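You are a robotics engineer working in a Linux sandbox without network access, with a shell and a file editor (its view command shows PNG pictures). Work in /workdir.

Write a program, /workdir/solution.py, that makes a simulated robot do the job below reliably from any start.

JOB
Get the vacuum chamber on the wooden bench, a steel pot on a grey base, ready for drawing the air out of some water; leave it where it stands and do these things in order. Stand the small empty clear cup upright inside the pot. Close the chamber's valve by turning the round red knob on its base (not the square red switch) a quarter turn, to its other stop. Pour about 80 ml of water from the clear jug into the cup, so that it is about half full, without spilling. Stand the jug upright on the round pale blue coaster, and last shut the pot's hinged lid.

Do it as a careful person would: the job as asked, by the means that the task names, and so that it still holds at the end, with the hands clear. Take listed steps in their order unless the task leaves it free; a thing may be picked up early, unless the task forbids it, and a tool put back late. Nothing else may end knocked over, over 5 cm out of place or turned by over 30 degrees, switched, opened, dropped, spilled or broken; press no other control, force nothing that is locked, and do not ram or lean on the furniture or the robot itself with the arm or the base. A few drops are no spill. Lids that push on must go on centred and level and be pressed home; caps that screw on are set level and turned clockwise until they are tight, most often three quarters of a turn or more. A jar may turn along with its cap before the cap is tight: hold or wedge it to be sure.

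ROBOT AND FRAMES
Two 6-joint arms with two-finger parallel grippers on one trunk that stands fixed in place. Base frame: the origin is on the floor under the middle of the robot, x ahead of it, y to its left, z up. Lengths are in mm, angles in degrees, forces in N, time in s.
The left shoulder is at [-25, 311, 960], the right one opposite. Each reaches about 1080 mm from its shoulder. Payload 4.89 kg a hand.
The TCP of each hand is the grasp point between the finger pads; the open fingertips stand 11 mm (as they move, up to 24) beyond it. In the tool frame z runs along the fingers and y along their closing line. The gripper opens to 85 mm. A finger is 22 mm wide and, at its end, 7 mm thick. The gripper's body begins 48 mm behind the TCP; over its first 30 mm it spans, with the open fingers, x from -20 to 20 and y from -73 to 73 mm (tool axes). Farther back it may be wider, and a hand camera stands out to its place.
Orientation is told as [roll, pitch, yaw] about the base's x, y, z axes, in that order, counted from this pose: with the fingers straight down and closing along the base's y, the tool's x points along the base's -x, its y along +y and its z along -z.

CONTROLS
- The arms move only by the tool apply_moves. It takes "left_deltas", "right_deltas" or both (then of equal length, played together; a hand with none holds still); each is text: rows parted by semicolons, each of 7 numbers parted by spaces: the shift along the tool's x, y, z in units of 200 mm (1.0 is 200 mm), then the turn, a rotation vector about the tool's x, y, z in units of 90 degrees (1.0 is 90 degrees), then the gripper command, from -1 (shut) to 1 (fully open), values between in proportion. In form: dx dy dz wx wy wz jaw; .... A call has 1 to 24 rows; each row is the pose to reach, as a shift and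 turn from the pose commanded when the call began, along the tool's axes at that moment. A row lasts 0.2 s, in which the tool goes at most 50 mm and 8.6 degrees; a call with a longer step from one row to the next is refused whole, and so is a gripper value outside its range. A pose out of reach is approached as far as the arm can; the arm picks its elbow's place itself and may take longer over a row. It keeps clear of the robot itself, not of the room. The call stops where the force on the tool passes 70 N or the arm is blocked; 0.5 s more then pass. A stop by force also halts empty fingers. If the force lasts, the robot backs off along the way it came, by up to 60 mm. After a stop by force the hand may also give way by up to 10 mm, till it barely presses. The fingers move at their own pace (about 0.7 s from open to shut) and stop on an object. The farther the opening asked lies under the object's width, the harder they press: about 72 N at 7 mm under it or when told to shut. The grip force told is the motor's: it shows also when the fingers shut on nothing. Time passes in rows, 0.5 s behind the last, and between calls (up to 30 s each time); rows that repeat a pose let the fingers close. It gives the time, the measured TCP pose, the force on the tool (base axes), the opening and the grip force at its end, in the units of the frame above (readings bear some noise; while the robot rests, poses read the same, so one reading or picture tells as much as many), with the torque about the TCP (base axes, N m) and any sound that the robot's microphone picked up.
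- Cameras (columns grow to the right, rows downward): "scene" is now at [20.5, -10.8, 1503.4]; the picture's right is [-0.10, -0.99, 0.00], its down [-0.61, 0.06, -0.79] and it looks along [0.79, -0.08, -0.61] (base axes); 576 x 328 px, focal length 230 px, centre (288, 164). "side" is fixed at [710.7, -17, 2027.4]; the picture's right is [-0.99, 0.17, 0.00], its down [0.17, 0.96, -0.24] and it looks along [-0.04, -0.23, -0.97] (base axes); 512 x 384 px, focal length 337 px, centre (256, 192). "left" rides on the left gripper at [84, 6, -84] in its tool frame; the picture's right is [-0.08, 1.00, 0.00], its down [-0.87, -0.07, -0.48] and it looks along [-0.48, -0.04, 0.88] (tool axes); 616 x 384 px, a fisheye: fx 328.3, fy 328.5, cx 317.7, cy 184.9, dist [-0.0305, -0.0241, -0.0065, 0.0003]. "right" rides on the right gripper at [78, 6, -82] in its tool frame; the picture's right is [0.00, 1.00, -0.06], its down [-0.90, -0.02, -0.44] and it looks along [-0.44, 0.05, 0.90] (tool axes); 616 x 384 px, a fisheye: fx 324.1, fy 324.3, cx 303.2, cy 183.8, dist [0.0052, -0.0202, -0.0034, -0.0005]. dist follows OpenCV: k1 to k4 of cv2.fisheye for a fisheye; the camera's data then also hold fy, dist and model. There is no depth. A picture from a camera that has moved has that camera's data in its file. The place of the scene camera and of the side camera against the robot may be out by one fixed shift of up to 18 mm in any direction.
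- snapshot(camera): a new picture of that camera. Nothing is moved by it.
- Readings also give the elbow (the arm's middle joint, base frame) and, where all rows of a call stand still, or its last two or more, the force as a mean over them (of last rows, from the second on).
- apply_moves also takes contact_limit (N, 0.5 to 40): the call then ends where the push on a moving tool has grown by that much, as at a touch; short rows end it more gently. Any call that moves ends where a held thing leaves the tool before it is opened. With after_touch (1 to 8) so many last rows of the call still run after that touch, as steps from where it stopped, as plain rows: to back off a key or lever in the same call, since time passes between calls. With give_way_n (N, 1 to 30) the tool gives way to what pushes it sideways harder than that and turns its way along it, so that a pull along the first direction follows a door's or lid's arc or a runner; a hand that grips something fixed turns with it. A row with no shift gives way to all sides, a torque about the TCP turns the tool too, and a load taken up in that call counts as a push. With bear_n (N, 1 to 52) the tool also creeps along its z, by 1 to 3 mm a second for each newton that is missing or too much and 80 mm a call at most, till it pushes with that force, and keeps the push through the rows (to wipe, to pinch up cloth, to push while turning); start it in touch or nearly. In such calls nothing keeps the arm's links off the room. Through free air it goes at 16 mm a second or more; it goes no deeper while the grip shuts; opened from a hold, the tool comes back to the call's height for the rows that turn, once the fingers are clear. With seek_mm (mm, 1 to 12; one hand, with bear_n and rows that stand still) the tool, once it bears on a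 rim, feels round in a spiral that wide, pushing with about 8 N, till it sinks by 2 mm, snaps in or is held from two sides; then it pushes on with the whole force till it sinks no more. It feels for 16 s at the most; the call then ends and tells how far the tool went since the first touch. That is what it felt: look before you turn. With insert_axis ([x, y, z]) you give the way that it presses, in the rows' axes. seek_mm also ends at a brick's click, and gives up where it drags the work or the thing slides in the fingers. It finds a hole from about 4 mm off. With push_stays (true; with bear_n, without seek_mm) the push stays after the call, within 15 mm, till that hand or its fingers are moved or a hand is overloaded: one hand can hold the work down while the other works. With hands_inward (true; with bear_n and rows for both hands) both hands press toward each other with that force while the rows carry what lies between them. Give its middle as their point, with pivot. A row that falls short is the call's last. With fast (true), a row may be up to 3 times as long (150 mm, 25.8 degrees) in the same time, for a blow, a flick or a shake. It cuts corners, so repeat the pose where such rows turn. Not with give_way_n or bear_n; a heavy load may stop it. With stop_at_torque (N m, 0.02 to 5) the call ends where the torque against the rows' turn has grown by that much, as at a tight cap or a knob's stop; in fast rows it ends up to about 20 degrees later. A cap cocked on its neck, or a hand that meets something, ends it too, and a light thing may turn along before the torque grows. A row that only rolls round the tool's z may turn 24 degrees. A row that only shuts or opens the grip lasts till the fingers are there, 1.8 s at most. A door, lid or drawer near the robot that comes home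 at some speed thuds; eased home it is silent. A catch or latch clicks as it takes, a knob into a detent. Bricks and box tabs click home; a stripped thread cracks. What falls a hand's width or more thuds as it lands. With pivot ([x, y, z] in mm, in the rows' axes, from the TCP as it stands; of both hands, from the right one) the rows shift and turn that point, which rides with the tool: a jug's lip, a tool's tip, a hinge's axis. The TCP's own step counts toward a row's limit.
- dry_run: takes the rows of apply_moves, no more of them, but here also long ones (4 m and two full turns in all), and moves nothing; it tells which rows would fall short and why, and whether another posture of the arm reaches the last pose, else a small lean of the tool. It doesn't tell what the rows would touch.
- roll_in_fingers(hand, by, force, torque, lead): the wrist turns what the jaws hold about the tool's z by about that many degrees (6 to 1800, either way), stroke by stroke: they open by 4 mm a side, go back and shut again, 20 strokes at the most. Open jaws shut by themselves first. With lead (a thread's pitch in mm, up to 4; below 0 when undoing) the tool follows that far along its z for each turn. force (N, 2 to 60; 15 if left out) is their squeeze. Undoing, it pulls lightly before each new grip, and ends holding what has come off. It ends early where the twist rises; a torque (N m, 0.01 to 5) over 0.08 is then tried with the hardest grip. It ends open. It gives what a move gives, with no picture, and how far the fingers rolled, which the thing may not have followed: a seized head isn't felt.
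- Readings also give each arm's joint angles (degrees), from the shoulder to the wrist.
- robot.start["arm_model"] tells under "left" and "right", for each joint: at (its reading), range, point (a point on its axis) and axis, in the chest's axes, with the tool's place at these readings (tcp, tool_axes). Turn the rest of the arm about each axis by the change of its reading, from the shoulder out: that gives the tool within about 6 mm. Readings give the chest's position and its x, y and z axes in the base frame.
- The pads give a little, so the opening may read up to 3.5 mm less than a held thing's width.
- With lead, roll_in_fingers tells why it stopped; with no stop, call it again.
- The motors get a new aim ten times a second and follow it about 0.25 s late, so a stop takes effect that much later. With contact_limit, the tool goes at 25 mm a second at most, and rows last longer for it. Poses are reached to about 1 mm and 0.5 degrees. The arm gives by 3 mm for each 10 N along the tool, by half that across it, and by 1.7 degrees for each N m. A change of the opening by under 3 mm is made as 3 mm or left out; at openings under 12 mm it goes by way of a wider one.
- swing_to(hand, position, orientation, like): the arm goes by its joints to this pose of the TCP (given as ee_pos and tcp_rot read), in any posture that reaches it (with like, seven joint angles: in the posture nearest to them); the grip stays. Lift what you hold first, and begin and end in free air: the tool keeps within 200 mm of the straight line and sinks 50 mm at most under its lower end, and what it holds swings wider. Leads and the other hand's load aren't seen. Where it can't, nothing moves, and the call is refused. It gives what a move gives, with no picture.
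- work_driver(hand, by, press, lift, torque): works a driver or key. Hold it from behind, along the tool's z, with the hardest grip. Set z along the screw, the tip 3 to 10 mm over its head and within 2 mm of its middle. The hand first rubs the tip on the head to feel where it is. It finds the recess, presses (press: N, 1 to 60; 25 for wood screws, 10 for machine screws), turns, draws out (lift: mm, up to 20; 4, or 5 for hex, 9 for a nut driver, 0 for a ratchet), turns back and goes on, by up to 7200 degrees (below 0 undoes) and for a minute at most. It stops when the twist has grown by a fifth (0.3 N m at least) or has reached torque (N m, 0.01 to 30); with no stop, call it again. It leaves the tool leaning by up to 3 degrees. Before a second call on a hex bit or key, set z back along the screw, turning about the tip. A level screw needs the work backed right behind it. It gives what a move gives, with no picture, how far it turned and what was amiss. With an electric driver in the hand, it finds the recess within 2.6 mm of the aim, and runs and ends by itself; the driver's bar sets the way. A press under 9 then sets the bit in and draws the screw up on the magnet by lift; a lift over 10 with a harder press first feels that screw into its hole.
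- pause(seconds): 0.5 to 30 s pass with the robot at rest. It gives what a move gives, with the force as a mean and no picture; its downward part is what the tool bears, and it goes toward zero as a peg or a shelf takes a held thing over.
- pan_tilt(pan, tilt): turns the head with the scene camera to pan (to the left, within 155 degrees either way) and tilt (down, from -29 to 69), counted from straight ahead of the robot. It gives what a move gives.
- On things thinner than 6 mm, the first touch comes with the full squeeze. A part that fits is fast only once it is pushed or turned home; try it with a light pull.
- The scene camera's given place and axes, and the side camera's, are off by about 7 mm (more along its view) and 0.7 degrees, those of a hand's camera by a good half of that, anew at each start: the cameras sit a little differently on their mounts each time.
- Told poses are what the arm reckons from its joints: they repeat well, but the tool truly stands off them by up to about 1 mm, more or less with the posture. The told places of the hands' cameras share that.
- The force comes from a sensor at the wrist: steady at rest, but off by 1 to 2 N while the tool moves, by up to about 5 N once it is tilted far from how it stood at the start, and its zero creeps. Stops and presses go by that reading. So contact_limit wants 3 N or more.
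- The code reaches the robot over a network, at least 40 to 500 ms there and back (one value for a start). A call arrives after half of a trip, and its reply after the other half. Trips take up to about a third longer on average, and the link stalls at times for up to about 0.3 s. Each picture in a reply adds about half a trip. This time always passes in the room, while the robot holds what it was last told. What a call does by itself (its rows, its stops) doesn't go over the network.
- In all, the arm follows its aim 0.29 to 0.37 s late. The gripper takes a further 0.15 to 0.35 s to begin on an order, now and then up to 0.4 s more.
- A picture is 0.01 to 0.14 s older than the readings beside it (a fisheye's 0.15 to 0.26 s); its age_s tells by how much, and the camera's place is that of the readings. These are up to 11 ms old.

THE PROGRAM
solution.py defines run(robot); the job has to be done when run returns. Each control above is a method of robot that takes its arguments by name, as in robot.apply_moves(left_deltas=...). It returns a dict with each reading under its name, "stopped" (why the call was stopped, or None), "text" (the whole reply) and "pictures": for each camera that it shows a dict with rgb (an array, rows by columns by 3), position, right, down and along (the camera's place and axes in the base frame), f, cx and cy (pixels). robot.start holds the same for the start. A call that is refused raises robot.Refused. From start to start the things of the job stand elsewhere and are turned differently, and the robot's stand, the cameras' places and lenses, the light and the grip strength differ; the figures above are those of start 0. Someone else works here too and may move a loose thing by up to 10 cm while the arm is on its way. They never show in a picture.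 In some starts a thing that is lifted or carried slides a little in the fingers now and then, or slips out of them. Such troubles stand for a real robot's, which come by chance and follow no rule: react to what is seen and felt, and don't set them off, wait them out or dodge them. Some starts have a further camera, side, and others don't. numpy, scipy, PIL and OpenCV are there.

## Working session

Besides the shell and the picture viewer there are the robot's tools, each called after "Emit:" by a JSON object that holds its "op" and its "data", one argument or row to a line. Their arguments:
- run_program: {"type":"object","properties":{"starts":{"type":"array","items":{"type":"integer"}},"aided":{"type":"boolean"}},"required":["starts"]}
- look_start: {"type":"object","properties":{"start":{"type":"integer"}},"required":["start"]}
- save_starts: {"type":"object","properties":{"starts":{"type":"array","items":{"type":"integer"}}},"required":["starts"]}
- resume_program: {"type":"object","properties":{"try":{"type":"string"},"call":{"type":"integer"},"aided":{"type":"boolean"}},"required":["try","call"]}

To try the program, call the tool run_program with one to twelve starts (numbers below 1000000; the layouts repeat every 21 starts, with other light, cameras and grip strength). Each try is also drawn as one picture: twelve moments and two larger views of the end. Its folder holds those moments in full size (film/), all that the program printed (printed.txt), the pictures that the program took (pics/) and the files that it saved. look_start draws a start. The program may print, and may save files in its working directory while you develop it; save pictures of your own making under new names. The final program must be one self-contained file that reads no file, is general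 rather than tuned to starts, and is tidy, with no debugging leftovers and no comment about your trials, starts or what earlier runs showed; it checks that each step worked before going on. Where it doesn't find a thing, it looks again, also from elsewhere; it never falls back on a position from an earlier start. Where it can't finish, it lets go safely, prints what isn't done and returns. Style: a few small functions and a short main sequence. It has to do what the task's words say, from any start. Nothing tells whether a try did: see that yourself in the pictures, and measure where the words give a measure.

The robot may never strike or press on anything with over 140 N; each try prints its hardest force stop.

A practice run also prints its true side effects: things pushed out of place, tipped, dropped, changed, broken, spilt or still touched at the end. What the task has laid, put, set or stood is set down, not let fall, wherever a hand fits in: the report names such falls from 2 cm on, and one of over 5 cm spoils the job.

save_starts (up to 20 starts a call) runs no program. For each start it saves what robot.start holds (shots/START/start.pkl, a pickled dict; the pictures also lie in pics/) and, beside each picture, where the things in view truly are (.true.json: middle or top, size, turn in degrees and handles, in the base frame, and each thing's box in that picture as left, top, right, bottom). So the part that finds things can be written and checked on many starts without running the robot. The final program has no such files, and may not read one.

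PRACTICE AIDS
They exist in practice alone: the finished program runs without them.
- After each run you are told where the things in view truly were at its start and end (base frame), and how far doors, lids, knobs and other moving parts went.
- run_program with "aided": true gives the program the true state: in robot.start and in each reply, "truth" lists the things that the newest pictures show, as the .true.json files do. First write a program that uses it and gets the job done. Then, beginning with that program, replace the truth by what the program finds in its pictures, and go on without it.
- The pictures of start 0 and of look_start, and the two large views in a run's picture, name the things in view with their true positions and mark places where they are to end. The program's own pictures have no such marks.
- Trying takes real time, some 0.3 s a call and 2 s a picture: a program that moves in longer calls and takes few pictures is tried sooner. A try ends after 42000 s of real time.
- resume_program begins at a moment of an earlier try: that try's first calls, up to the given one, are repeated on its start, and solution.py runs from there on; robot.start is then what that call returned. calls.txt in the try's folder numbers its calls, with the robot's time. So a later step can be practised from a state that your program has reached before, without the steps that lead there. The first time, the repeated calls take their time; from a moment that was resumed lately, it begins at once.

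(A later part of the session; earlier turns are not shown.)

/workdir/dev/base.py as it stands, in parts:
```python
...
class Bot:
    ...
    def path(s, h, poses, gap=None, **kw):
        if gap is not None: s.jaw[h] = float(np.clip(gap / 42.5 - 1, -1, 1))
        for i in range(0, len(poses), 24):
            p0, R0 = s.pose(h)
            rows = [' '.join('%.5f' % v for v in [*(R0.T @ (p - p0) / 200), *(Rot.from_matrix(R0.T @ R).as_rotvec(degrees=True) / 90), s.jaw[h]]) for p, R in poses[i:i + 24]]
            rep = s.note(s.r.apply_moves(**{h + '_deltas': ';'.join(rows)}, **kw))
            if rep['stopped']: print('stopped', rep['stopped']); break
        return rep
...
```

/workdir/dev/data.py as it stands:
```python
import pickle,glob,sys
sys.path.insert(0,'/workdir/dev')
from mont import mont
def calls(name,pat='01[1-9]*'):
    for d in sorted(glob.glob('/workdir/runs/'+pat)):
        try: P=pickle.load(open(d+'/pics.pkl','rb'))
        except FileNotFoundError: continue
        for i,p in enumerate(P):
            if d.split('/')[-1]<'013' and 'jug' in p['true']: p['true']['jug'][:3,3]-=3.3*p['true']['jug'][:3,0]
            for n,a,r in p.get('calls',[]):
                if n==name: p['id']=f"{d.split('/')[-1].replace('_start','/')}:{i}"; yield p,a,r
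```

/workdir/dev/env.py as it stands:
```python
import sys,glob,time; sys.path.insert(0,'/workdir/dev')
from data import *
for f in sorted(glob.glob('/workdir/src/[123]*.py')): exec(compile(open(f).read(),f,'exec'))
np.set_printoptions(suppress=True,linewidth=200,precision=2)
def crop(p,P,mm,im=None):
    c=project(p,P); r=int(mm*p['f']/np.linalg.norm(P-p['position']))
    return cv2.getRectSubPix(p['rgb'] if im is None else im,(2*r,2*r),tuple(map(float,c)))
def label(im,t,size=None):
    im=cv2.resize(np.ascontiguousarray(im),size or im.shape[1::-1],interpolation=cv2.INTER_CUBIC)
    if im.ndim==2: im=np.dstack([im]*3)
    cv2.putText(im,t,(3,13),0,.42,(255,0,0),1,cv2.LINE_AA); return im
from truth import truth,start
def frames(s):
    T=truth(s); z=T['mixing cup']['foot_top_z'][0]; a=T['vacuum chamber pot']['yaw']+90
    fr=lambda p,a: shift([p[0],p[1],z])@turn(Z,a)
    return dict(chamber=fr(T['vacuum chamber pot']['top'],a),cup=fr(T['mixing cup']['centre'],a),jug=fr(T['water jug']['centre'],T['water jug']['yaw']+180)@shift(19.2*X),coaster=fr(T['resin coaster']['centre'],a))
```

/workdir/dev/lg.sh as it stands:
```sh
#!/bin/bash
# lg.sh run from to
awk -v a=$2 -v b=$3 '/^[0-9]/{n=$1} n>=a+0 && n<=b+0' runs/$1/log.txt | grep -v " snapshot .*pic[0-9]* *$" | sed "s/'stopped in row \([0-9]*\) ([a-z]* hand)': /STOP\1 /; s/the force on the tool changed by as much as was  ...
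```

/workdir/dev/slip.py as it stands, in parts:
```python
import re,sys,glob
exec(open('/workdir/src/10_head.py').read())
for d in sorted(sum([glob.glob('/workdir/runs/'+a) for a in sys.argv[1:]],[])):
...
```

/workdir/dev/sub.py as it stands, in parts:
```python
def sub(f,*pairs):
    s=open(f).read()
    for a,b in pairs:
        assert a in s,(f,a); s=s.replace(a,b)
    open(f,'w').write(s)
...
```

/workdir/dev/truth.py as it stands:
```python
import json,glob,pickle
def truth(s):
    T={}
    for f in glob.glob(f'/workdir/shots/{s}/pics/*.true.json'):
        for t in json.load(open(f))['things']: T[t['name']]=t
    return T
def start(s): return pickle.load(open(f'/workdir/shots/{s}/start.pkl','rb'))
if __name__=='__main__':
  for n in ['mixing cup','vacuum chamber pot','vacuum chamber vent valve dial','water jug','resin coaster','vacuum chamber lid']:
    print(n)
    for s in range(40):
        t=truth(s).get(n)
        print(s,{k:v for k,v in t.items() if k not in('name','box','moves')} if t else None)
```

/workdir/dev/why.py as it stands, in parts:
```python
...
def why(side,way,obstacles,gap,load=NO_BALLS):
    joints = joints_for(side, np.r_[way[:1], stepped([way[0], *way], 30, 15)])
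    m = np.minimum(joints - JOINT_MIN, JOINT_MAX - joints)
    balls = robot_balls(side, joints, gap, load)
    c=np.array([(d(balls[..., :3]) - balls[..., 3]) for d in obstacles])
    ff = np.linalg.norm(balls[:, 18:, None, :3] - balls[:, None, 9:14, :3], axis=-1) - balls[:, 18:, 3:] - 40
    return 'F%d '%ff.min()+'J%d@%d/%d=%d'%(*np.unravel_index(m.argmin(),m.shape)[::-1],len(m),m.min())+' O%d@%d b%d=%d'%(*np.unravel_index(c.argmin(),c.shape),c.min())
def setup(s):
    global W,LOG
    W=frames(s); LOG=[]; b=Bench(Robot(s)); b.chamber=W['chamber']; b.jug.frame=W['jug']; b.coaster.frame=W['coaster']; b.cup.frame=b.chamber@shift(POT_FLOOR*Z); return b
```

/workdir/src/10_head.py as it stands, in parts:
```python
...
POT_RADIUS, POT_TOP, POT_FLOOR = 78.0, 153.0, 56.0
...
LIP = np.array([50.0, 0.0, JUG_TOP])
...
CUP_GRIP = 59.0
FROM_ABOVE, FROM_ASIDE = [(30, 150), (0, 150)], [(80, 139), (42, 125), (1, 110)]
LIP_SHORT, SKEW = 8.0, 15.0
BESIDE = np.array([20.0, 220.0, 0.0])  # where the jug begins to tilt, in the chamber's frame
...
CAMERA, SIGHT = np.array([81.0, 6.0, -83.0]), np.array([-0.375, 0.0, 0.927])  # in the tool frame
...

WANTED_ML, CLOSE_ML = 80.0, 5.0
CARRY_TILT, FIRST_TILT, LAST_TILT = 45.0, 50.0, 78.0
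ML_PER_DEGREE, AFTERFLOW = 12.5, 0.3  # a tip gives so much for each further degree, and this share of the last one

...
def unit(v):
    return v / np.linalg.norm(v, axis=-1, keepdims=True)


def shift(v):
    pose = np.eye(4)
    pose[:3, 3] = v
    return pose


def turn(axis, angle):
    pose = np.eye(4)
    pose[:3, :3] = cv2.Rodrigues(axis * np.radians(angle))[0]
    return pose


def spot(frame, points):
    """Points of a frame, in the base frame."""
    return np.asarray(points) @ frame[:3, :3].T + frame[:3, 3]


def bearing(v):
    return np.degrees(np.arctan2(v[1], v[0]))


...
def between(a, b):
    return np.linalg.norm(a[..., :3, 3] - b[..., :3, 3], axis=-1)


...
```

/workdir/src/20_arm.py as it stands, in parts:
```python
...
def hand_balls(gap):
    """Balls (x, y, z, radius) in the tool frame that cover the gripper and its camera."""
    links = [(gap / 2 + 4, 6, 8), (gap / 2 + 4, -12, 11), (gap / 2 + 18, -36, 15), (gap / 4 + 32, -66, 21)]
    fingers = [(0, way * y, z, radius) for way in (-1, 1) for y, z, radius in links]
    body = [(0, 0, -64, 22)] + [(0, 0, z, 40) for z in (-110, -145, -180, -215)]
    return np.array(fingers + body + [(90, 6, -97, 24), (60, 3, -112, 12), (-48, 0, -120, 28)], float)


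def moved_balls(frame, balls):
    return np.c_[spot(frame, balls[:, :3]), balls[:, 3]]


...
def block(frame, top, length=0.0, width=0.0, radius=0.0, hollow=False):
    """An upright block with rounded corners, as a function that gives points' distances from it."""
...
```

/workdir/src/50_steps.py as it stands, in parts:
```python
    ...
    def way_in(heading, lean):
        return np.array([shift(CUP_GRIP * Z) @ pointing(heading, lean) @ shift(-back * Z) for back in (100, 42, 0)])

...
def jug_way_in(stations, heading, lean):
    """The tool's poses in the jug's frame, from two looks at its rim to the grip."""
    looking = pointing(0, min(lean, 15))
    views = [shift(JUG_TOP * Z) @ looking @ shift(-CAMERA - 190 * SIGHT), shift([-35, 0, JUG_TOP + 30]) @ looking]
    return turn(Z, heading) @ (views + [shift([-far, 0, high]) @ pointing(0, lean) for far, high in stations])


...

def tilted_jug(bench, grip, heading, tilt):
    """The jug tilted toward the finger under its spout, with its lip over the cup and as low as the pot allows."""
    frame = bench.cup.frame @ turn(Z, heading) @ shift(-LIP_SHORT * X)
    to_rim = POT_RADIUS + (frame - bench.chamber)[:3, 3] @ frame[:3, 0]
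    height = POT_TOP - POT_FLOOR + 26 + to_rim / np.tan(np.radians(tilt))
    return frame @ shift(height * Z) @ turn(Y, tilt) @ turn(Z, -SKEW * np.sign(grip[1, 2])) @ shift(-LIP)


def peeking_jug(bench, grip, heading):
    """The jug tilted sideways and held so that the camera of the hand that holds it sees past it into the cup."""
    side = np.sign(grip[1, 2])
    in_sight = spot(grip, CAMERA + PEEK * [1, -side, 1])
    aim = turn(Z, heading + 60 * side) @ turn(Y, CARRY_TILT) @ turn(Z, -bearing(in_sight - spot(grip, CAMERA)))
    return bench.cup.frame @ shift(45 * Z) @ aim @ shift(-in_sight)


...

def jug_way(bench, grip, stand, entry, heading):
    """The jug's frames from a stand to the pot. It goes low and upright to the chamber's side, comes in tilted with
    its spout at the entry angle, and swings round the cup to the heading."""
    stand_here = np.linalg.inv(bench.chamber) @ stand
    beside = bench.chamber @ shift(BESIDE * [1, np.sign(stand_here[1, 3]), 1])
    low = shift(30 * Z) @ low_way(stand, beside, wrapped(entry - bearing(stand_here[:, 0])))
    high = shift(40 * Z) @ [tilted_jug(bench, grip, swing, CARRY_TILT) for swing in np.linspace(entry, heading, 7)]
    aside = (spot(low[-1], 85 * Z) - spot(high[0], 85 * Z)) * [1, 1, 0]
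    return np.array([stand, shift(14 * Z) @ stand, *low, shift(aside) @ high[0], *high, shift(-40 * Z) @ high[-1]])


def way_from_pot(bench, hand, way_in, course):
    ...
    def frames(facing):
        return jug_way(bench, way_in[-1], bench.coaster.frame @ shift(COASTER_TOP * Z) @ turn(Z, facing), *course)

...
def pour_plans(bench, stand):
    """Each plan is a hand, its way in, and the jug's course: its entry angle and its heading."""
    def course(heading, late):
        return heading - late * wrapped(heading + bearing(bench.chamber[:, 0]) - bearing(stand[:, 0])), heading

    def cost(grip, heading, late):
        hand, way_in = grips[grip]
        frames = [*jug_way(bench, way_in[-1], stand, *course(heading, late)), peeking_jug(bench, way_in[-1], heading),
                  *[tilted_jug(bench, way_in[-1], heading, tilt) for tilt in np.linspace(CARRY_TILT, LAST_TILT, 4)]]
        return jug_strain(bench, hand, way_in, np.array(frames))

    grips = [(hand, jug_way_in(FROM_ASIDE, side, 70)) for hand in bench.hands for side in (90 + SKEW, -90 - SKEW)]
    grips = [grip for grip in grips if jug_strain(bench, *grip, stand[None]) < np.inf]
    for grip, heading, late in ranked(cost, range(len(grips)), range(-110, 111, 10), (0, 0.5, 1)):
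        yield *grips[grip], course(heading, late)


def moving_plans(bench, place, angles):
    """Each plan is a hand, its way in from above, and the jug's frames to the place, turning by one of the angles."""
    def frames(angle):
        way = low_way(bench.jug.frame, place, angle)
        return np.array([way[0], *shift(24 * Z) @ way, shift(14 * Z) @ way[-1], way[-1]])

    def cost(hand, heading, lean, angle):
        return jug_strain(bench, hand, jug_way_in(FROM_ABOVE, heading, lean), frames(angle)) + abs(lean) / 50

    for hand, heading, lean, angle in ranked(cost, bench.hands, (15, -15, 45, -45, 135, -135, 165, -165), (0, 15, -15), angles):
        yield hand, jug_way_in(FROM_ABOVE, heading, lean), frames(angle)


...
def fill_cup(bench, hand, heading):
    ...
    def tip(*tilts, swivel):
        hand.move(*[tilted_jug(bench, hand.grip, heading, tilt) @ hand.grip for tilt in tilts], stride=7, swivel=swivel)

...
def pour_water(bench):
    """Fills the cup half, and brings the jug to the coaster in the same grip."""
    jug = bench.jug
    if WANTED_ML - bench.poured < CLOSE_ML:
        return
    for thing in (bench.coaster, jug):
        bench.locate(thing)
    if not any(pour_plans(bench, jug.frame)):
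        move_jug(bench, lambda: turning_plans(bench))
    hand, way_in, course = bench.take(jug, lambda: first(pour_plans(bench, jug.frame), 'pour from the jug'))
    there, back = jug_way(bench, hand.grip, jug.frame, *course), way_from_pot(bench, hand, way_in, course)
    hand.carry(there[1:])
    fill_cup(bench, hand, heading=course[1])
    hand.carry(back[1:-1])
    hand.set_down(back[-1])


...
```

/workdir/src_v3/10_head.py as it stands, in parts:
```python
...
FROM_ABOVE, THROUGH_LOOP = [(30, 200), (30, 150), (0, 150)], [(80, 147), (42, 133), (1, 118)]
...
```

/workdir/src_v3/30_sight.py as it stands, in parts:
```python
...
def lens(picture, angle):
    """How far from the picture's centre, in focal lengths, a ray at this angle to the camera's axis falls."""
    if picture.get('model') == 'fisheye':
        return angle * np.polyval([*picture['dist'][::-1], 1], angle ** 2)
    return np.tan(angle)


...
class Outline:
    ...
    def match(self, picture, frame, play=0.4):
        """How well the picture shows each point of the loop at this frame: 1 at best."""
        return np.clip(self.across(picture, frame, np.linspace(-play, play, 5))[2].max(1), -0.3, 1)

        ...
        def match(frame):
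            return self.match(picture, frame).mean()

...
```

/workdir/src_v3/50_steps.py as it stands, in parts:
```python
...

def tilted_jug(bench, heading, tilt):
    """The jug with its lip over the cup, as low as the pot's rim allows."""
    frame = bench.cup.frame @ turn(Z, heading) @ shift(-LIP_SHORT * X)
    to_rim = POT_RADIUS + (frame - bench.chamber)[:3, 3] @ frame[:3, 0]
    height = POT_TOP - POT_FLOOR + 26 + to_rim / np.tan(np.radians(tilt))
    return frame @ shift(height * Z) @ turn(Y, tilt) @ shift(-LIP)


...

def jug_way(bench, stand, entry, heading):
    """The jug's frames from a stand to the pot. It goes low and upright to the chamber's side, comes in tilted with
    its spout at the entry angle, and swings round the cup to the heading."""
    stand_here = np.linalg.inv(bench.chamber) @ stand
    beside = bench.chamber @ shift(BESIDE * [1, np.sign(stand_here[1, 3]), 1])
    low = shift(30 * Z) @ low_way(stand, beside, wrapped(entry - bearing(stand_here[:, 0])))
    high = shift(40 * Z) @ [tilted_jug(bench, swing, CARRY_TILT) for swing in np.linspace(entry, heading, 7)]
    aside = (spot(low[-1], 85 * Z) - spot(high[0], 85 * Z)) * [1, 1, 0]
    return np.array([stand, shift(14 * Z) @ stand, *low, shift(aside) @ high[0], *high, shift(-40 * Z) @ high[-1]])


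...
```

View /workdir/pics/w.png

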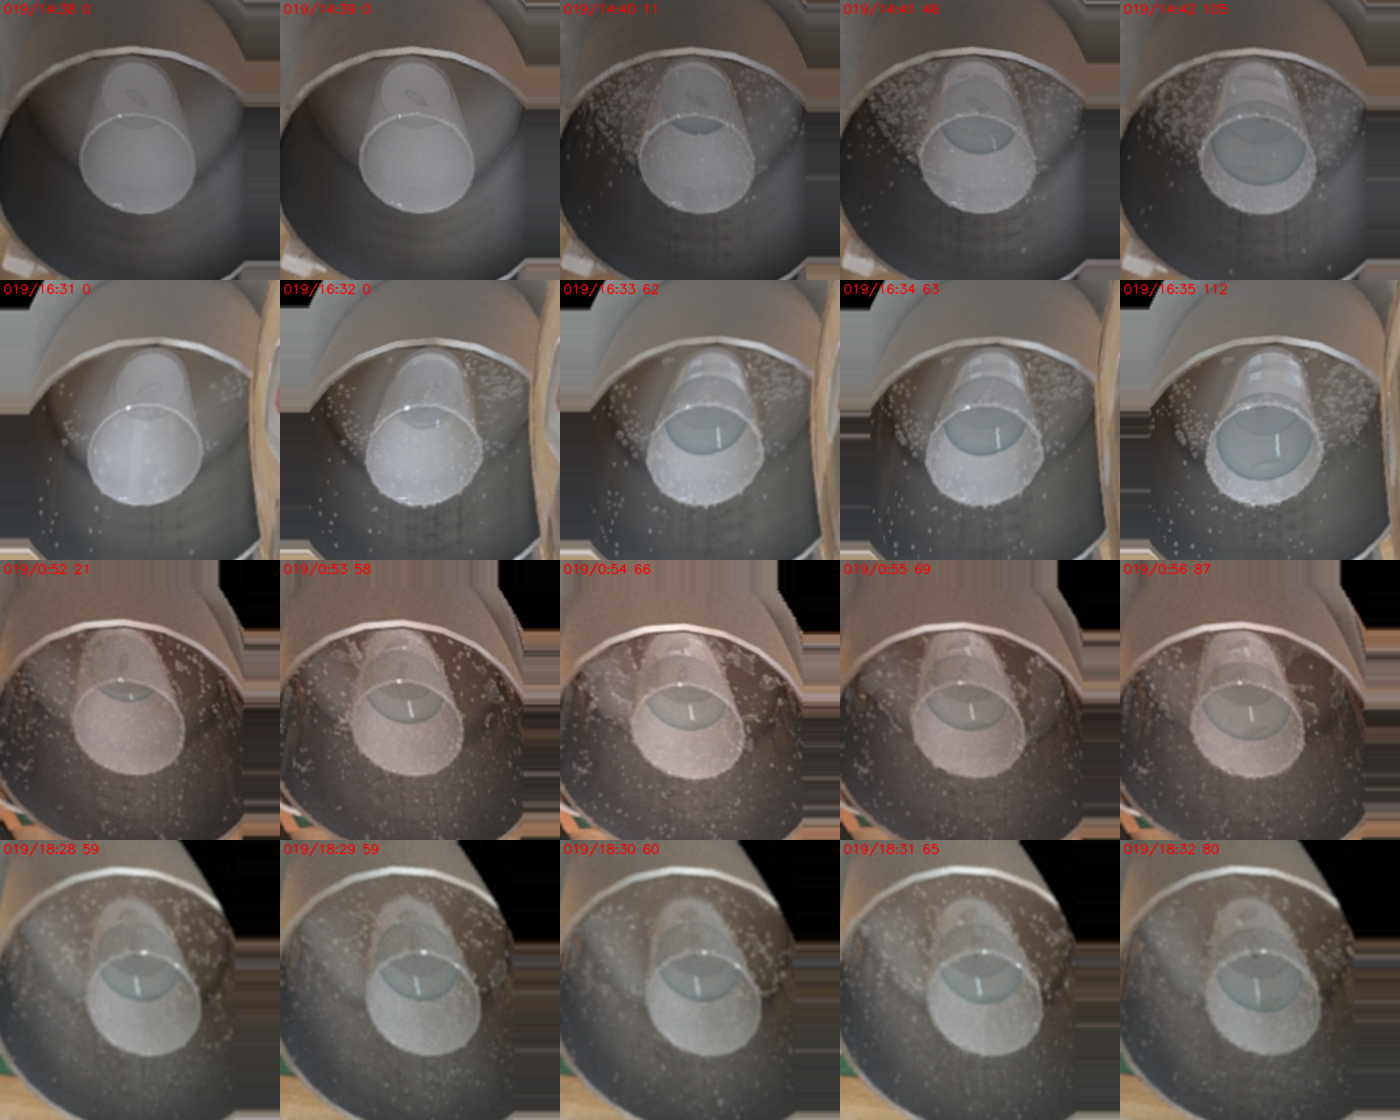

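```bash
cd /workdir/dev && cat > sl.py <<'EOF'
"""slide events of the held jug: time since grip, call, slide in tool axes, gravity in tool axes"""
from env import *
import re
for d in sorted(sum([glob.glob('/workdir/runs/'+a) for a in sys.argv[1:]],[])):
    out=[]; held=False
    for l in open(d+'/log.txt'):
        m=re.match(r'(\d+) t=(\S+) \S+ (\S+) ([lr]) .*?(\[.*?\]) (\[.*?\]) F\[.*?\] gap (\S+)/(\S+)',l); j=re.search(r'jug=(\(.*?\))',l)
        if j: c,yaw,tilt=eval(j[1])
        if m:
            T=shift(eval(m[5])); T[:3,:3]=Rotation.from_euler('xyz',eval(m[6]),degrees=True).as_matrix()*[-1,1,-1]; gap=float(m[7]); t=float(m[2]); k=m[3].split('>')[-1][0]
            now=float(m[8])>8 and gap>70
            if now and not held: t0=t; p0=spot(np.linalg.inv(T),np.array(c,float)); out.append(f'\n   [{gap}/{float(m[8]):.0f}N]')
            if held and not now: out.append(f'end {t-t0:.0f}')
            held=now
        elif ' pause ' in l: k='P'
        else: continue
        if held and j:
            p=spot(np.linalg.inv(T),np.array(c,float))
            if np.linalg.norm(p-p0)>1.7: out.append(f"{t-t0:.0f}s{k}({p[0]-p0[0]:.0f},{p[2]-p0[2]:.0f}|g{-T[2,0]:.1f},{-T[2,2]:.1f}){gap}")
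            p0=p
    print(d.split('/')[-1],' '.join(out))
EOF
python3 sl.py '01[6-9]*'
```

```text
016_start16 
   [80.9/71N] end 2 
   [82.9/71N] end 2 
   [83.5/71N] end 2 
   [85.3/71N] end 2 
   [85.3/67N] end 2 
   [83.5/71N] end 33
016_start18 
   [80.8/30N] end 1 
   [82.8/30N] end 2 
   [84.1/30N] end 2 
   [85.1/30N] end 2 
   [85.7/29N] end 2 
   [83.5/30N] end 28
017_start16 
   [83.5/70N] end 3 
   [83.2/71N] end 3 
   [83.2/71N] end 3 
   [83.2/71N] end 4 
   [83.2/71N] end 3 
   [72.8/71N] end 2 
   [83.5/71N] end 3 
   [72.5/71N] end 2 
   [83.2/71N] end 3
017_start18 
   [83.5/30N] end 2 
   [83.2/30N] end 2 
   [83.2/30N] end 2 
   [82.8/30N] end 2 
   [82.4/30N] end 2 
   [73.3/30N] end 1 
   [83.2/29N] end 2 
   [72.7/30N] end 1 
   [83.5/30N] end 2
017_start4 
   [83.2/83N] end 2 
   [83.2/83N] end 2 
   [83.2/83N] end 2 
   [83.2/83N] end 2 
   [82.8/83N] end 2 
   [73.3/82N] end 1 
   [83.2/83N] end 2 
   [73.3/82N] end 1 
   [83.2/83N] end 2
018_start0 
   [82.8/70N] 54st(1,3|g0.7,0.2)82.1 64sf(0,4|g0.5,0.7)80.7 151st(-1,5|g0.7,0.3)80.5 end 203
018_start14 
   [79.1/33N] end 17 
   [83.3/32N] 5sc(5,-2|g0.9,0.3)82.1 74st(-0,-2|g0.5,0.2)81.7 135sf(0,3|g0.5,0.7)80.7 200sc(1,-2|g0.7,0.2)80.5 end 236
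018_start16 
   [83.5/69N] 5sc(-1,-10|g0.9,0.3)83.5 9sc(8,-1|g0.9,0.3)83.5 32sf(-1,2|g0.5,0.7)80.9 103sf(-2,9|g0.5,0.7)78.9 end 196
018_start18 
   [83.2/30N] 40sf(-1,2|g0.5,0.7)83.2 101sf(1,2|g0.5,0.7)81.5 106st(2,1|g0.7,0.2)80.8 119sf(0,4|g0.5,0.7)80.5 end 194
018_start2 
   [83.2/46N] 5sc(-30,115|g0.9,0.3)83.2 14sc(2,2|g0.7,0.3)82.0 58st(2,1|g0.7,0.2)80.8 70sf(1,3|g0.5,0.7)80.4 89st(-1,4|g0.7,0.2)80.4 end 162
018_start29 
   [79.2/76N] end 17 
   [83.6/76N] 34sf(2,1|g0.5,0.7)82.7 113st(1,-1|g0.7,0.3)82.5 171sc(-2,0|g0.9,0.3)81.2 176sc(2,-2|g0.9,0.3)80.7 end 179
019_start0 
   [79.1/72N] 4sc(-416,13|g-0.0,1.0)79.1 end 8 
   [83.5/72N] 5sc(6,2|g0.9,0.3)82.3 40st(0,2|g0.7,0.3)82.1 54st(3,1|g0.7,0.2)80.7 82sf(0,6|g0.5,0.7)80.5 102st(2,4|g0.7,0.2)78.9 114sf(-1,4|g0.5,0.7)77.5 128st(-2,4|g0.7,0.2)76.4 end 263 
   [80.0/72N] end 9
019_start11 
   [79.2/36N] end 13 
   [84.0/35N] 15sc(6,1|g0.9,0.3)82.9 115st(3,1|g0.7,0.2)82.1 129sf(2,3|g0.5,0.7)81.8 156st(2,0|g0.4,0.1)81.0 268ss(2,-3|g0.9,0.3)81.0 end 269
019_start14 
   [79.1/33N] end 17 
   [84.0/33N] 14sc(4,1|g0.8,0.3)83.3 37sf(1,5|g0.5,0.7)82.3 52sf(3,2|g0.5,0.7)82.1 176st(3,4|g0.7,0.3)80.7 200sc(2,-1|g0.7,0.2)80.5 end 231 
   [78.9/33N] 4sc(1,20|g-0.0,1.0)79.1 14ss(-0,-7|g0.0,1.0)78.9 end 16
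019_start16 
   [83.5/70N] 33sf(6,2|g0.5,0.7)82.4 202st(5,2|g0.7,0.2)80.9 end 263
019_start17 
   [79.2/68N] 13sc(-4,26|g0.0,1.0)79.2
019_start18 
   [84.1/30N] 5sc(14,5|g0.9,0.3)80.8 14sc(1,2|g0.9,0.3)80.5 101sf(-1,7|g0.5,0.7)79.9 153sf(-5,15|g0.5,0.7)77.9 250sc(1,3|g0.7,0.3)76.9 297sc(0,2|g0.7,0.2)76.0 369sc(-0,3|g0.7,0.2)74.9 384sc(1,1|g0.7,0.3)74.3 413sc(6,-4|g0.7,0.2)73.6 end 426
019_start29 
019_start3 
   [80.0/75N] end 18 
   [83.9/75N] end 230
```

```bash
cd /workdir/dev && cat > tl.py <<'EOF'
"""tool tilt at each pour, and water readings"""
from env import *
import re
for d in sorted(sum([glob.glob('/workdir/runs/'+a) for a in sys.argv[1:]],[])):
    out=[]; tilt_cmd=50; poured=0
    for l in open(d+'/log.txt'):
        m=re.match(r'(\d+) t=(\S+) \S+ (\S+) ([lr]) .*?(\[.*?\]) (\[.*?\]) F\[.*?\] gap (\S+)/(\S+)',l); j=re.search(r'jug=(\(.*?\))',l)
        if j: c,yaw,tilt=eval(j[1])
        if m:
            T=shift(eval(m[5])); T[:3,:3]=Rotation.from_euler('xyz',eval(m[6]),degrees=True).as_matrix()*[-1,1,-1]; gap=m[7]; h=m[4]
            if 'grasp' in m[3]: up=T[2,:3]
        if ' pause ' in l:
            F=eval(re.findall(r'\[.*?\]',l)[h=='r'])
            out.append(f'| {tilt_cmd:.1f}{np.degrees(np.arccos(T[2,:3]@up))-tilt_cmd:+.1f} ({tilt}) {F[2]:.2f}')
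        if 'water_in_cup' in l:
            v=float(l.split()[1]); out.append(f'{v:.0f}ml'); g=max(v-poured,0); poured+=g
            tilt_cmd+=min(2.5,(0.6*(80-poured)+4-.3*g)/12.5)
    print(d.split('/')[-1],' '.join(out[5:]))
EOF
python3 tl.py '019*'; python3 - <<'EOF'
import sys; sys.path.insert(0,'/workdir/dev')
from env import *
R=[]
for s in range(40):
    st=start(s)
    for h in('left','right'):
        p=st['pictures'][h]; T=shift(st[h+'_ee_pos']); T[:3,:3]=Rotation.from_euler('xyz',st[h+'_tcp_rot'],degrees=True).as_matrix()*[-1,1,-1]
        R.append([p['f'],p['cx'],p['cy'],*spot(np.linalg.inv(T),p['position']),*(np.array(p['along'])@T[:3,:3])[:2],(np.array(p['right'])@T[:3,:3])[0],lens(p,0.9)])
R=np.array(R); print(R.min(0),R.mean(0),R.max(0),sep='\n')
EOF
```

```text
019_start0 | 57.5+0.1 (59) -8.21 0ml | 60.0-0.1 (61) -8.41 0ml | 62.5+0.1 (63) -8.61 0ml | 65.0+0.4 (65) -8.42 0ml | 67.5+0.1 (67) -8.11 21ml | 70.0+0.2 (70) -7.82 58ml | 70.5+0.1 (70) -8.00 66ml | 71.3-0.2 (71) -7.43 69ml | 72.1+0.2 (72) -7.22 87ml
019_start11 | 57.5+0.3 (58) -7.96 0ml | 60.0+0.1 (60) -8.38 0ml | 62.5+0.1 (60) -8.43 0ml | 65.0+0.2 (62) -8.28 0ml | 67.5-0.1 (65) -7.78 0ml | 70.0-0.3 (68) -7.26 52ml | 70.4-0.1 (68) -7.46 73ml | 70.6-0.2 (68) -7.15 76ml
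019_start14 | 57.5+0.3 (55) -6.79 0ml | 60.0-0.2 (57) -7.18 0ml | 62.5+0.2 (60) -6.88 0ml | 65.0+0.2 (62) -6.66 0ml | 67.5+0.2 (65) -6.79 12ml | 70.0+0.0 (67) -6.42 46ml | 71.1+0.1 (71) -5.58 105ml
019_start16 | 57.5-0.0 (56) -8.20 0ml | 60.0+0.3 (58) -8.43 0ml | 62.5-0.0 (61) -8.41 0ml | 65.0+0.1 (63) -8.49 0ml | 67.5+0.0 (66) -8.53 0ml | 70.0+0.0 (68) -8.01 62ml | 69.7-0.1 (68) -7.92 63ml | 70.8-0.4 (71) -7.70 112ml
019_start17 
019_start18 | 57.5+0.1 (59) -13.93 0ml | 60.0+0.1 (62) -13.76 0ml | 62.5+0.2 (64) -13.43 0ml | 65.0+0.1 (66) -13.63 21ml | 67.5-0.1 (69) -13.57 59ml | 67.9-0.2 (67) -12.89 59ml | 69.2+0.1 (68) -13.44 60ml | 70.5-0.2 (69) -13.55 65ml | 71.4-0.2 (70) -12.67 80ml
019_start29 
019_start3 | 57.5+0.1 (58) -10.79 0ml | 60.0-0.1 (60) -11.17 0ml | 62.5-0.2 (62) -10.69 0ml | 65.0+0.2 (65) -10.43 0ml | 67.5-0.1 (68) -10.45 49ml | 68.1-0.0 (68) -10.37 65ml | 68.8+0.0 (69) -9.84 76ml
[298.2  289.5  180.5   73.7   -6.7  -84.6   -0.5   -0.07  -0.11   0.84]
[325.33 307.1  192.61  79.65   0.39 -81.2   -0.42  -0.01  -0.01   0.87]
[347.5  326.5  203.5   84.9    6.3  -77.1   -0.35   0.07   0.08   0.89]
```

```bash
cd /workdir && dev/lg.sh 019_start29 76 112 170 50 | sed 's/move_jug>//'; dev/lg.sh 019_start0 76 146 150 90 | grep -B1 -A1 "approach" | sed 's/move_jug>//' | head -50
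```

```text
76 t=183.7 take>travel l [413,341,1057] [0,-0,-52] F[0,0,-0] gap 84.7/0.0 
 find_jug [411,353,796,-97,100] 0.0s
78 t=187.7 take>approach l {cl6} [390,381,994] [0,0,-52] F[0,-0,-0] gap 84.7/0.2 
 find_jug [410,354,798,-96,91] 0.0s
80 t=190.3 take>approach l {cl6} [391,378,959] [0,0,-51] F[0,-0,-0] gap 84.7/0.2 {STOP10 'touch} 
81 t=192.6 take>approach l [413,342,1058] [-0,-0,-52] F[0,-0,-1] gap 84.7/0.0 
82 t=195.9 take>_dev_locate>locate>sight>look>travel l [404,340,1209] [0,14,-90] F[-0,1,-0] gap 84.7/0.1 
 find_jug [411,352,794,-97,99] 0.2s
84 t=199.5 take>_dev_locate>locate>sight>look>travel l [412,321,1068] [-0,15,-74] F[0,0,-0] gap 84.7/0.1 
 find_jug [411,352,796,-97,100] 0.2s
86 t=202.5 take>travel l [414,340,1056] [0,-0,-52] F[0,0,-0] gap 84.7/0.1 
 find_jug [411,352,796,-97,99] 0.0s
88 t=206.5 take>approach l {cl6} [390,380,995] [0,0,-52] F[0,0,-0] gap 84.7/0.1 
 find_jug [410,354,798,-96,90] 0.0s
90 t=209.1 take>approach l {cl6} [391,378,958] [0,0,-51] F[-0,0,0] gap 85.1/0.1 {STOP10 'touch} jug=([413,370,879],83,0)
91 t=211.4 take>approach l [414,341,1057] [-0,-0,-52] F[0,0,-0] gap 84.7/0.0 
92 t=214.6 take>_dev_locate>locate>sight>look>travel l [412,338,1209] [0,15,-59] F[0,1,-0] gap 84.7/0.1 
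 find_jug [411,349,793,-97,100] 0.2s
94 t=218.6 take>_dev_locate>locate>sight>look>travel l [404,317,1068] [-0,14,-90] F[0,0,0] gap 84.7/0.0 
 find_jug [411,350,795,-97,100] 0.2s
96 t=222.9 take>travel>travel l [417,413,1262] [5,6,-32] F[-0,-0,-1] gap 84.7/0.1 
97 t=225.6 take>travel>travel l [385,517,1340] [0,0,40] F[0,-0,0] gap 84.7/0.1 
98 t=229.9 take>travel r [564,-36,1260] [-0,0,-48] F[0,-0,0] gap 85.1/0.0 
99 t=233.1 take>travel r [414,339,1056] [0,0,-52] F[0,0,-0] gap 85.1/0.0 
 find_jug [410,351,795,-96,99] 0.0s
101 t=238.0 take>approach r {cl6} [388,379,994] [0,0,-51] F[0,-0,0] gap 85.1/0.0 
 find_jug [409,351,797,-96,79] 0.0s
103 t=240.8 take>approach r {cl6} [390,375,958] [0,0,-51] F[-0,-0,1] gap 85.1/0.1 {STOP10 'touch} jug=([413,369,879],83,0)
104 t=243.0 take>approach r [414,339,1056] [-0,-0,-52] F[-0,0,-0] gap 85.1/0.1 
105 t=247.5 take>_dev_locate>locate>sight>look>travel>travel r [469,-40,1301] [-0,-0,-48] F[0,0,0] gap 85.1/0.1 
106 t=250.6 take>_dev_locate>locate>sight>look>travel>travel r [384,-517,1339] [0,0,-40] F[0,-0,-0] gap 85.1/0.0 
107 t=252.5 take>_dev_locate>locate>sight>look>travel l [424,349,1209] [0,15,15] F[0,0,-0] gap 84.7/0.0 
 find_jug [410,349,795,-97,100] 0.2s
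109 t=256.2 take>_dev_locate>locate>sight>look>travel l [442,351,1070] [-0,15,14] F[0,0,-0] gap 84.7/0.0 
 find_jug [410,350,795,-97,100] 0.2s
111 t=261.1 take>travel l [411,339,1057] [0,-0,-52] F[-1,0,-0] gap 84.7/0.0 
 find_jug [410,351,797,-97,100] 0.0s
 find_jug [774,135,804,-12,86] 0.0s
83 t=207.4 take>approach l {cl6} [756,165,1002] [0,-0,-57] F[1,0,0] gap 85.1/0.0 
 find_jug [774,136,804,-13,91] 0.0s
85 t=210.3 take>approach l {cl6} [757,162,964] [-0,0,-57] F[-1,-0,2] gap 85.1/0.2 {STOP10 'touch} 
86 t=212.6 take>approach l [775,123,1063] [-0,0,-57] F[0,0,0] gap 85.1/0.0 
87 t=216.9 take>_dev_locate>locate>sight>look>travel l [715,85,1205] [-0,30,-135] F[0,0,0] gap 85.1/0.0 
--
 find_jug [774,134,803,-12,75] 0.0s
94 t=232.8 take>approach l {cl6} [745,116,1000] [-0,0,32] F[0,0,0] gap 85.1/0.1 
 find_jug [773,134,803,-12,71] 0.0s
96 t=235.6 take>approach l {cl6} [747,117,964] [0,0,32] F[0,-0,1] gap 85.1/0.4 {STOP10 'touch} 
97 t=237.9 take>approach l [787,135,1064] [-0,0,32] F[0,0,0] gap 85.1/0.1 
98 t=241.8 take>_dev_locate>locate>sight>look>travel l [374,217,1334] [-0,-0,32] F[1,0,1] gap 85.1/0.0 
--
 find_jug [775,136,803,-12,89] 0.0s
105 t=260.6 take>approach l {cl6} [756,166,1001] [0,0,-57] F[0,-0,0] gap 85.1/0.1 
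 find_jug [774,136,803,-13,92] 0.0s
107 t=263.4 take>approach l {cl6} [758,162,964] [-0,-0,-58] F[0,-0,2] gap 85.1/0.0 {STOP10 'touch} 
108 t=265.7 take>approach l [774,124,1064] [0,-0,-58] F[0,-0,0] gap 85.1/0.1 
109 t=268.8 take>_dev_locate>locate>sight>look>travel l [723,127,1212] [10,10,-73] F[0,-0,0] gap 85.1/0.1 
--
 find_jug [775,135,803,-12,87] 0.0s
115 t=284.3 take>approach l {cl6} [755,164,1001] [0,-0,-57] F[-0,0,0] gap 85.1/0.0 
 find_jug [774,136,803,-13,94] 0.0s
117 t=287.1 take>approach l {cl6} [757,162,964] [-0,-0,-58] F[0,0,2] gap 85.1/0.4 {STOP10 'touch} 
118 t=289.6 take>approach l [776,121,1064] [0,0,-57] F[0,0,0] gap 85.1/0.0 
119 t=293.9 take>_dev_locate>locate>sight>look>travel l [724,129,1211] [10,10,-73] F[0,-0,1] gap 85.1/0.0 
--
 find_jug [774,135,803,-12,77] 0.0s
138 t=349.2 take>approach l {cl6} [739,133,1001] [0,-0,2] F[0,0,0] gap 85.1/0.0 
 find_jug [774,135,803,-12,77] 0.0s
140 t=352.1 take>approach l {cl6} [744,135,953] [0,-0,2] F[0,0,0] gap 85.1/0.1 
141 t=354.0 take>approach l {cl6} [774,135,953] [0,0,2] F[-0,0,1] gap 85.1/0.1 
142 t=355.5 take>grasp>set_gap l [774,135,953] [0,-0,2] F[0,1,1] gap 79.1/72.0 
```

```bash
cd /workdir && cat > /tmp/p3.py <<'EOF'
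import sys; sys.path.insert(0,'/workdir/dev')
from sub import *
sub('src/50_steps.py',
('''def tilted_jug(bench, grip, heading, tilt):
    """The jug tilted toward the finger under its spout, with its lip over the cup and as low as the pot allows."""''','''def tilted_jug(bench, heading, tilt):
    """The jug with its lip over the cup, as low as the pot's rim allows."""'''),
("turn(Y, tilt) @ turn(Z, -SKEW * np.sign(grip[1, 2])) @ shift(-LIP)","turn(Y, tilt) @ shift(-LIP)"),
("def jug_way(bench, grip, stand, entry, heading)","def jug_way(bench, stand, entry, heading)"),
("tilted_jug(bench, grip, swing,","tilted_jug(bench, swing,"),
("jug_way(bench, way_in[-1], ","jug_way(bench, "),
("tilted_jug(bench, way_in[-1], ","tilted_jug(bench, "),
("tilted_jug(bench, hand.grip, ","tilted_jug(bench, "),
("jug_way(bench, hand.grip, ","jug_way(bench, "),
("jug_way_in(FROM_ASIDE, side, 70)) for hand in bench.hands for side in (90 + SKEW, -90 - SKEW)]","jug_way_in(THROUGH_LOOP, side, POUR_LEAN)) for hand in bench.hands for side in (90, -90)]"),
("(15, -15, 45, -45, 135, -135, 165, -165)","(0, 20, -20, 180, 150, -150)"),
("turn(Z, heading + 60 * side) @ turn(Y, CARRY_TILT) @ turn(Z, -bearing(in_sight - spot(grip, CAMERA)))","turn(Z, heading + PA * side) @ turn(Y, CARRY_TILT) @ turn(Z, -PB * side)"))
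sub('src/10_head.py',("LIP_SHORT, SKEW = 8.0, 15.0","LIP_SHORT, POUR_LEAN, PA, PB = 8.0, 70.0, 20, 20"),
("FROM_ABOVE, FROM_ASIDE = [(30, 150), (0, 150)], [(80, 139), (42, 125), (1, 110)]","FROM_ABOVE, THROUGH_LOOP = [(30, 150), (0, 150)], [(80, 135), (30, 122), (1, 127)]"),
("45.0, 50.0, 78.0\nML_PER_DEGREE, AFTERFLOW = 12.5, 0.3  # a tip gives so much for each further degree, and this share of the last one","50.0, 57.0, 78.0"),
("WANTED_ML, CLOSE_ML = 80.0, 5.0","WANTED_ML, CLOSE_ML, ML_PER_DEGREE = 80.0, 5.0, 19.0"))
EOF
python3 /tmp/p3.py; cd dev; cat > g3.py <<'EOF'
exec(open('/workdir/dev/why.py').read())
b=setup(2); pot=block(b.chamber,POT_TOP,radius=POT_RADIUS,hollow=True)
for lean in (70,80):
  g=jug_way_in(THROUGH_LOOP,90,lean)[-1]; P=tilted_jug(b,0,CARRY_TILT)@g
  for PB in (15,20,25,30):
    for L in (230,260,283):
        PEEK=unit(np.array([-.07,.64,.765]))*L; out=[]
        for PA in (0,15,30,45,60):
            J=peeking_jug(b,g,0); Q=J@g; B=np.r_[moved_balls(Q,hand_balls(80)),moved_balls(J,b.jug.balls)]
            out.append('%d: %3.0fmm %2.0fdeg c%2.0f lip%3.0f|'%(PA,between(P,Q),np.degrees(Rotation.from_matrix(Q[:3,:3]@P[:3,:3].T).magnitude()),(pot(B[:,:3])-B[:,3]).min(),np.hypot(*(spot(J,LIP)-b.cup.frame[:3,3])[:2])))
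        print(lean,PB,L,'slant %.0f gz %.2f'%(np.degrees(np.arccos(-Q[2,:3]@unit(PEEK*[1,-1,1]))),-Q[2,2]),*out)
EOF
python3 g3.py
```

```text
70 15 230 slant 42 gz 0.41 0:  58mm 15deg c20 lip 52| 15:  67mm 13deg c20 lip 52| 30:  76mm 23deg c20 lip 52| 45:  85mm 37deg c20 lip 52| 60:  93mm 52deg c20 lip 52|
70 15 260 slant 42 gz 0.41 0:  74mm 15deg c47 lip 60| 15:  85mm 13deg c47 lip 60| 30:  96mm 23deg c47 lip 60| 45: 107mm 37deg c47 lip 60| 60: 116mm 52deg c47 lip 60|
70 15 283 slant 42 gz 0.41 0:  91mm 15deg c68 lip 69| 15: 102mm 13deg c68 lip 69| 30: 114mm 23deg c68 lip 69| 45: 126mm 37deg c68 lip 69| 60: 136mm 52deg c68 lip 69|
70 20 230 slant 39 gz 0.47 0:  54mm 20deg c21 lip 44| 15:  59mm 15deg c21 lip 44| 30:  66mm 23deg c21 lip 44| 45:  73mm 35deg c21 lip 44| 60:  81mm 49deg c21 lip 44|
70 20 260 slant 39 gz 0.47 0:  67mm 20deg c48 lip 48| 15:  75mm 15deg c48 lip 48| 30:  85mm 23deg c48 lip 48| 45:  94mm 35deg c48 lip 48| 60: 104mm 49deg c48 lip 48|
70 20 283 slant 39 gz 0.47 0:  83mm 20deg c69 lip 56| 15:  93mm 15deg c69 lip 56| 30: 103mm 23deg c69 lip 56| 45: 113mm 35deg c69 lip 56| 60: 123mm 49deg c69 lip 56|
70 25 230 slant 36 gz 0.52 0:  52mm 25deg c21 lip 37| 15:  53mm 19deg c21 lip 37| 30:  57mm 24deg c21 lip 37| 45:  62mm 34deg c21 lip 37| 60:  68mm 48deg c21 lip 37|
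70 25 260 slant 36 gz 0.52 0:  63mm 25deg c48 lip 37| 15:  68mm 19deg c48 lip 37| 30:  74mm 24deg c48 lip 37| 45:  83mm 34deg c48 lip 37| 60:  91mm 48deg c48 lip 37|
70 25 283 slant 36 gz 0.52 0:  78mm 25deg c69 lip 42| 15:  84mm 19deg c69 lip 42| 30:  93mm 24deg c69 lip 42| 45: 102mm 34deg c69 lip 42| 60: 111mm 48deg c69 lip 42|
70 30 230 slant 33 gz 0.58 0:  54mm 30deg c20 lip 33| 15:  51mm 23deg c20 lip 33| 30:  50mm 25deg c20 lip 33| 45:  52mm 34deg c20 lip 33| 60:  56mm 46deg c20 lip 33|
70 30 260 slant 33 gz 0.58 0:  62mm 30deg c48 lip 26| 15:  63mm 23deg c48 lip 26| 30:  66mm 25deg c48 lip 26| 45:  72mm 34deg c48 lip 26| 60:  79mm 46deg c48 lip 26|
70 30 283 slant 33 gz 0.58 0:  76mm 30deg c69 lip 28| 15:  79mm 23deg c69 lip 28| 30:  84mm 25deg c69 lip 28| 45:  91mm 34deg c69 lip 28| 60:  99mm 46deg c69 lip 28|
80 15 230 slant 48 gz 0.31 0:  56mm 15deg c24 lip 58| 15:  70mm 13deg c24 lip 58| 30:  83mm 23deg c24 lip 58| 45:  95mm 37deg c24 lip 58| 60: 105mm 52deg c24 lip 58|
80 15 260 slant 48 gz 0.31 0:  74mm 15deg c51 lip 71| 15:  89mm 13deg c51 lip 71| 30: 103mm 23deg c51 lip 71| 45: 116mm 37deg c51 lip 71| 60: 128mm 52deg c51 lip 71|
80 15 283 slant 48 gz 0.31 0:  92mm 15deg c72 lip 83| 15: 107mm 13deg c72 lip 83| 30: 121mm 23deg c72 lip 83| 45: 135mm 37deg c72 lip 83| 60: 148mm 52deg c72 lip 83|
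80 20 230 slant 45 gz 0.37 0:  47mm 20deg c24 lip 48| 15:  58mm 15deg c24 lip 48| 30:  70mm 23deg c24 lip 48| 45:  82mm 35deg c24 lip 48| 60:  92mm 49deg c24 lip 48|
80 20 260 slant 45 gz 0.37 0:  64mm 20deg c52 lip 59| 15:  77mm 15deg c52 lip 59| 30:  90mm 23deg c52 lip 59| 45: 103mm 35deg c52 lip 59| 60: 115mm 49deg c52 lip 59|
80 20 283 slant 45 gz 0.37 0:  82mm 20deg c73 lip 70| 15:  95mm 15deg c73 lip 70| 30: 109mm 23deg c73 lip 70| 45: 122mm 35deg c73 lip 70| 60: 135mm 49deg c73 lip 70|
80 25 230 slant 43 gz 0.43 0:  41mm 25deg c24 lip 38| 15:  49mm 19deg c24 lip 38| 30:  58mm 24deg c24 lip 38| 45:  69mm 34deg c24 lip 38| 60:  79mm 48deg c24 lip 38|
80 25 260 slant 43 gz 0.43 0:  56mm 25deg c52 lip 46| 15:  66mm 19deg c52 lip 46| 30:  78mm 24deg c52 lip 46| 45:  90mm 34deg c52 lip 46| 60: 102mm 48deg c52 lip 46|
80 25 283 slant 43 gz 0.43 0:  74mm 25deg c74 lip 57| 15:  84mm 19deg c74 lip 57| 30:  97mm 24deg c74 lip 57| 45: 110mm 34deg c74 lip 57| 60: 122mm 48deg c74 lip 57|
80 30 230 slant 41 gz 0.49 0:  39mm 30deg c24 lip 28| 15:  41mm 23deg c24 lip 28| 30:  48mm 25deg c24 lip 28| 45:  56mm 34deg c24 lip 28| 60:  67mm 46deg c24 lip 28|
80 30 260 slant 41 gz 0.49 0:  52mm 30deg c52 lip 33| 15:  58mm 23deg c52 lip 33| 30:  67mm 25deg c52 lip 33| 45:  78mm 34deg c52 lip 33| 60:  90mm 46deg c52 lip 33|
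80 30 283 slant 41 gz 0.49 0:  69mm 30deg c74 lip 43| 15:  76mm 23deg c74 lip 43| 30:  86mm 25deg c74 lip 43| 45:  97mm 34deg c74 lip 43| 60: 110mm 46deg c74 lip 43|
```

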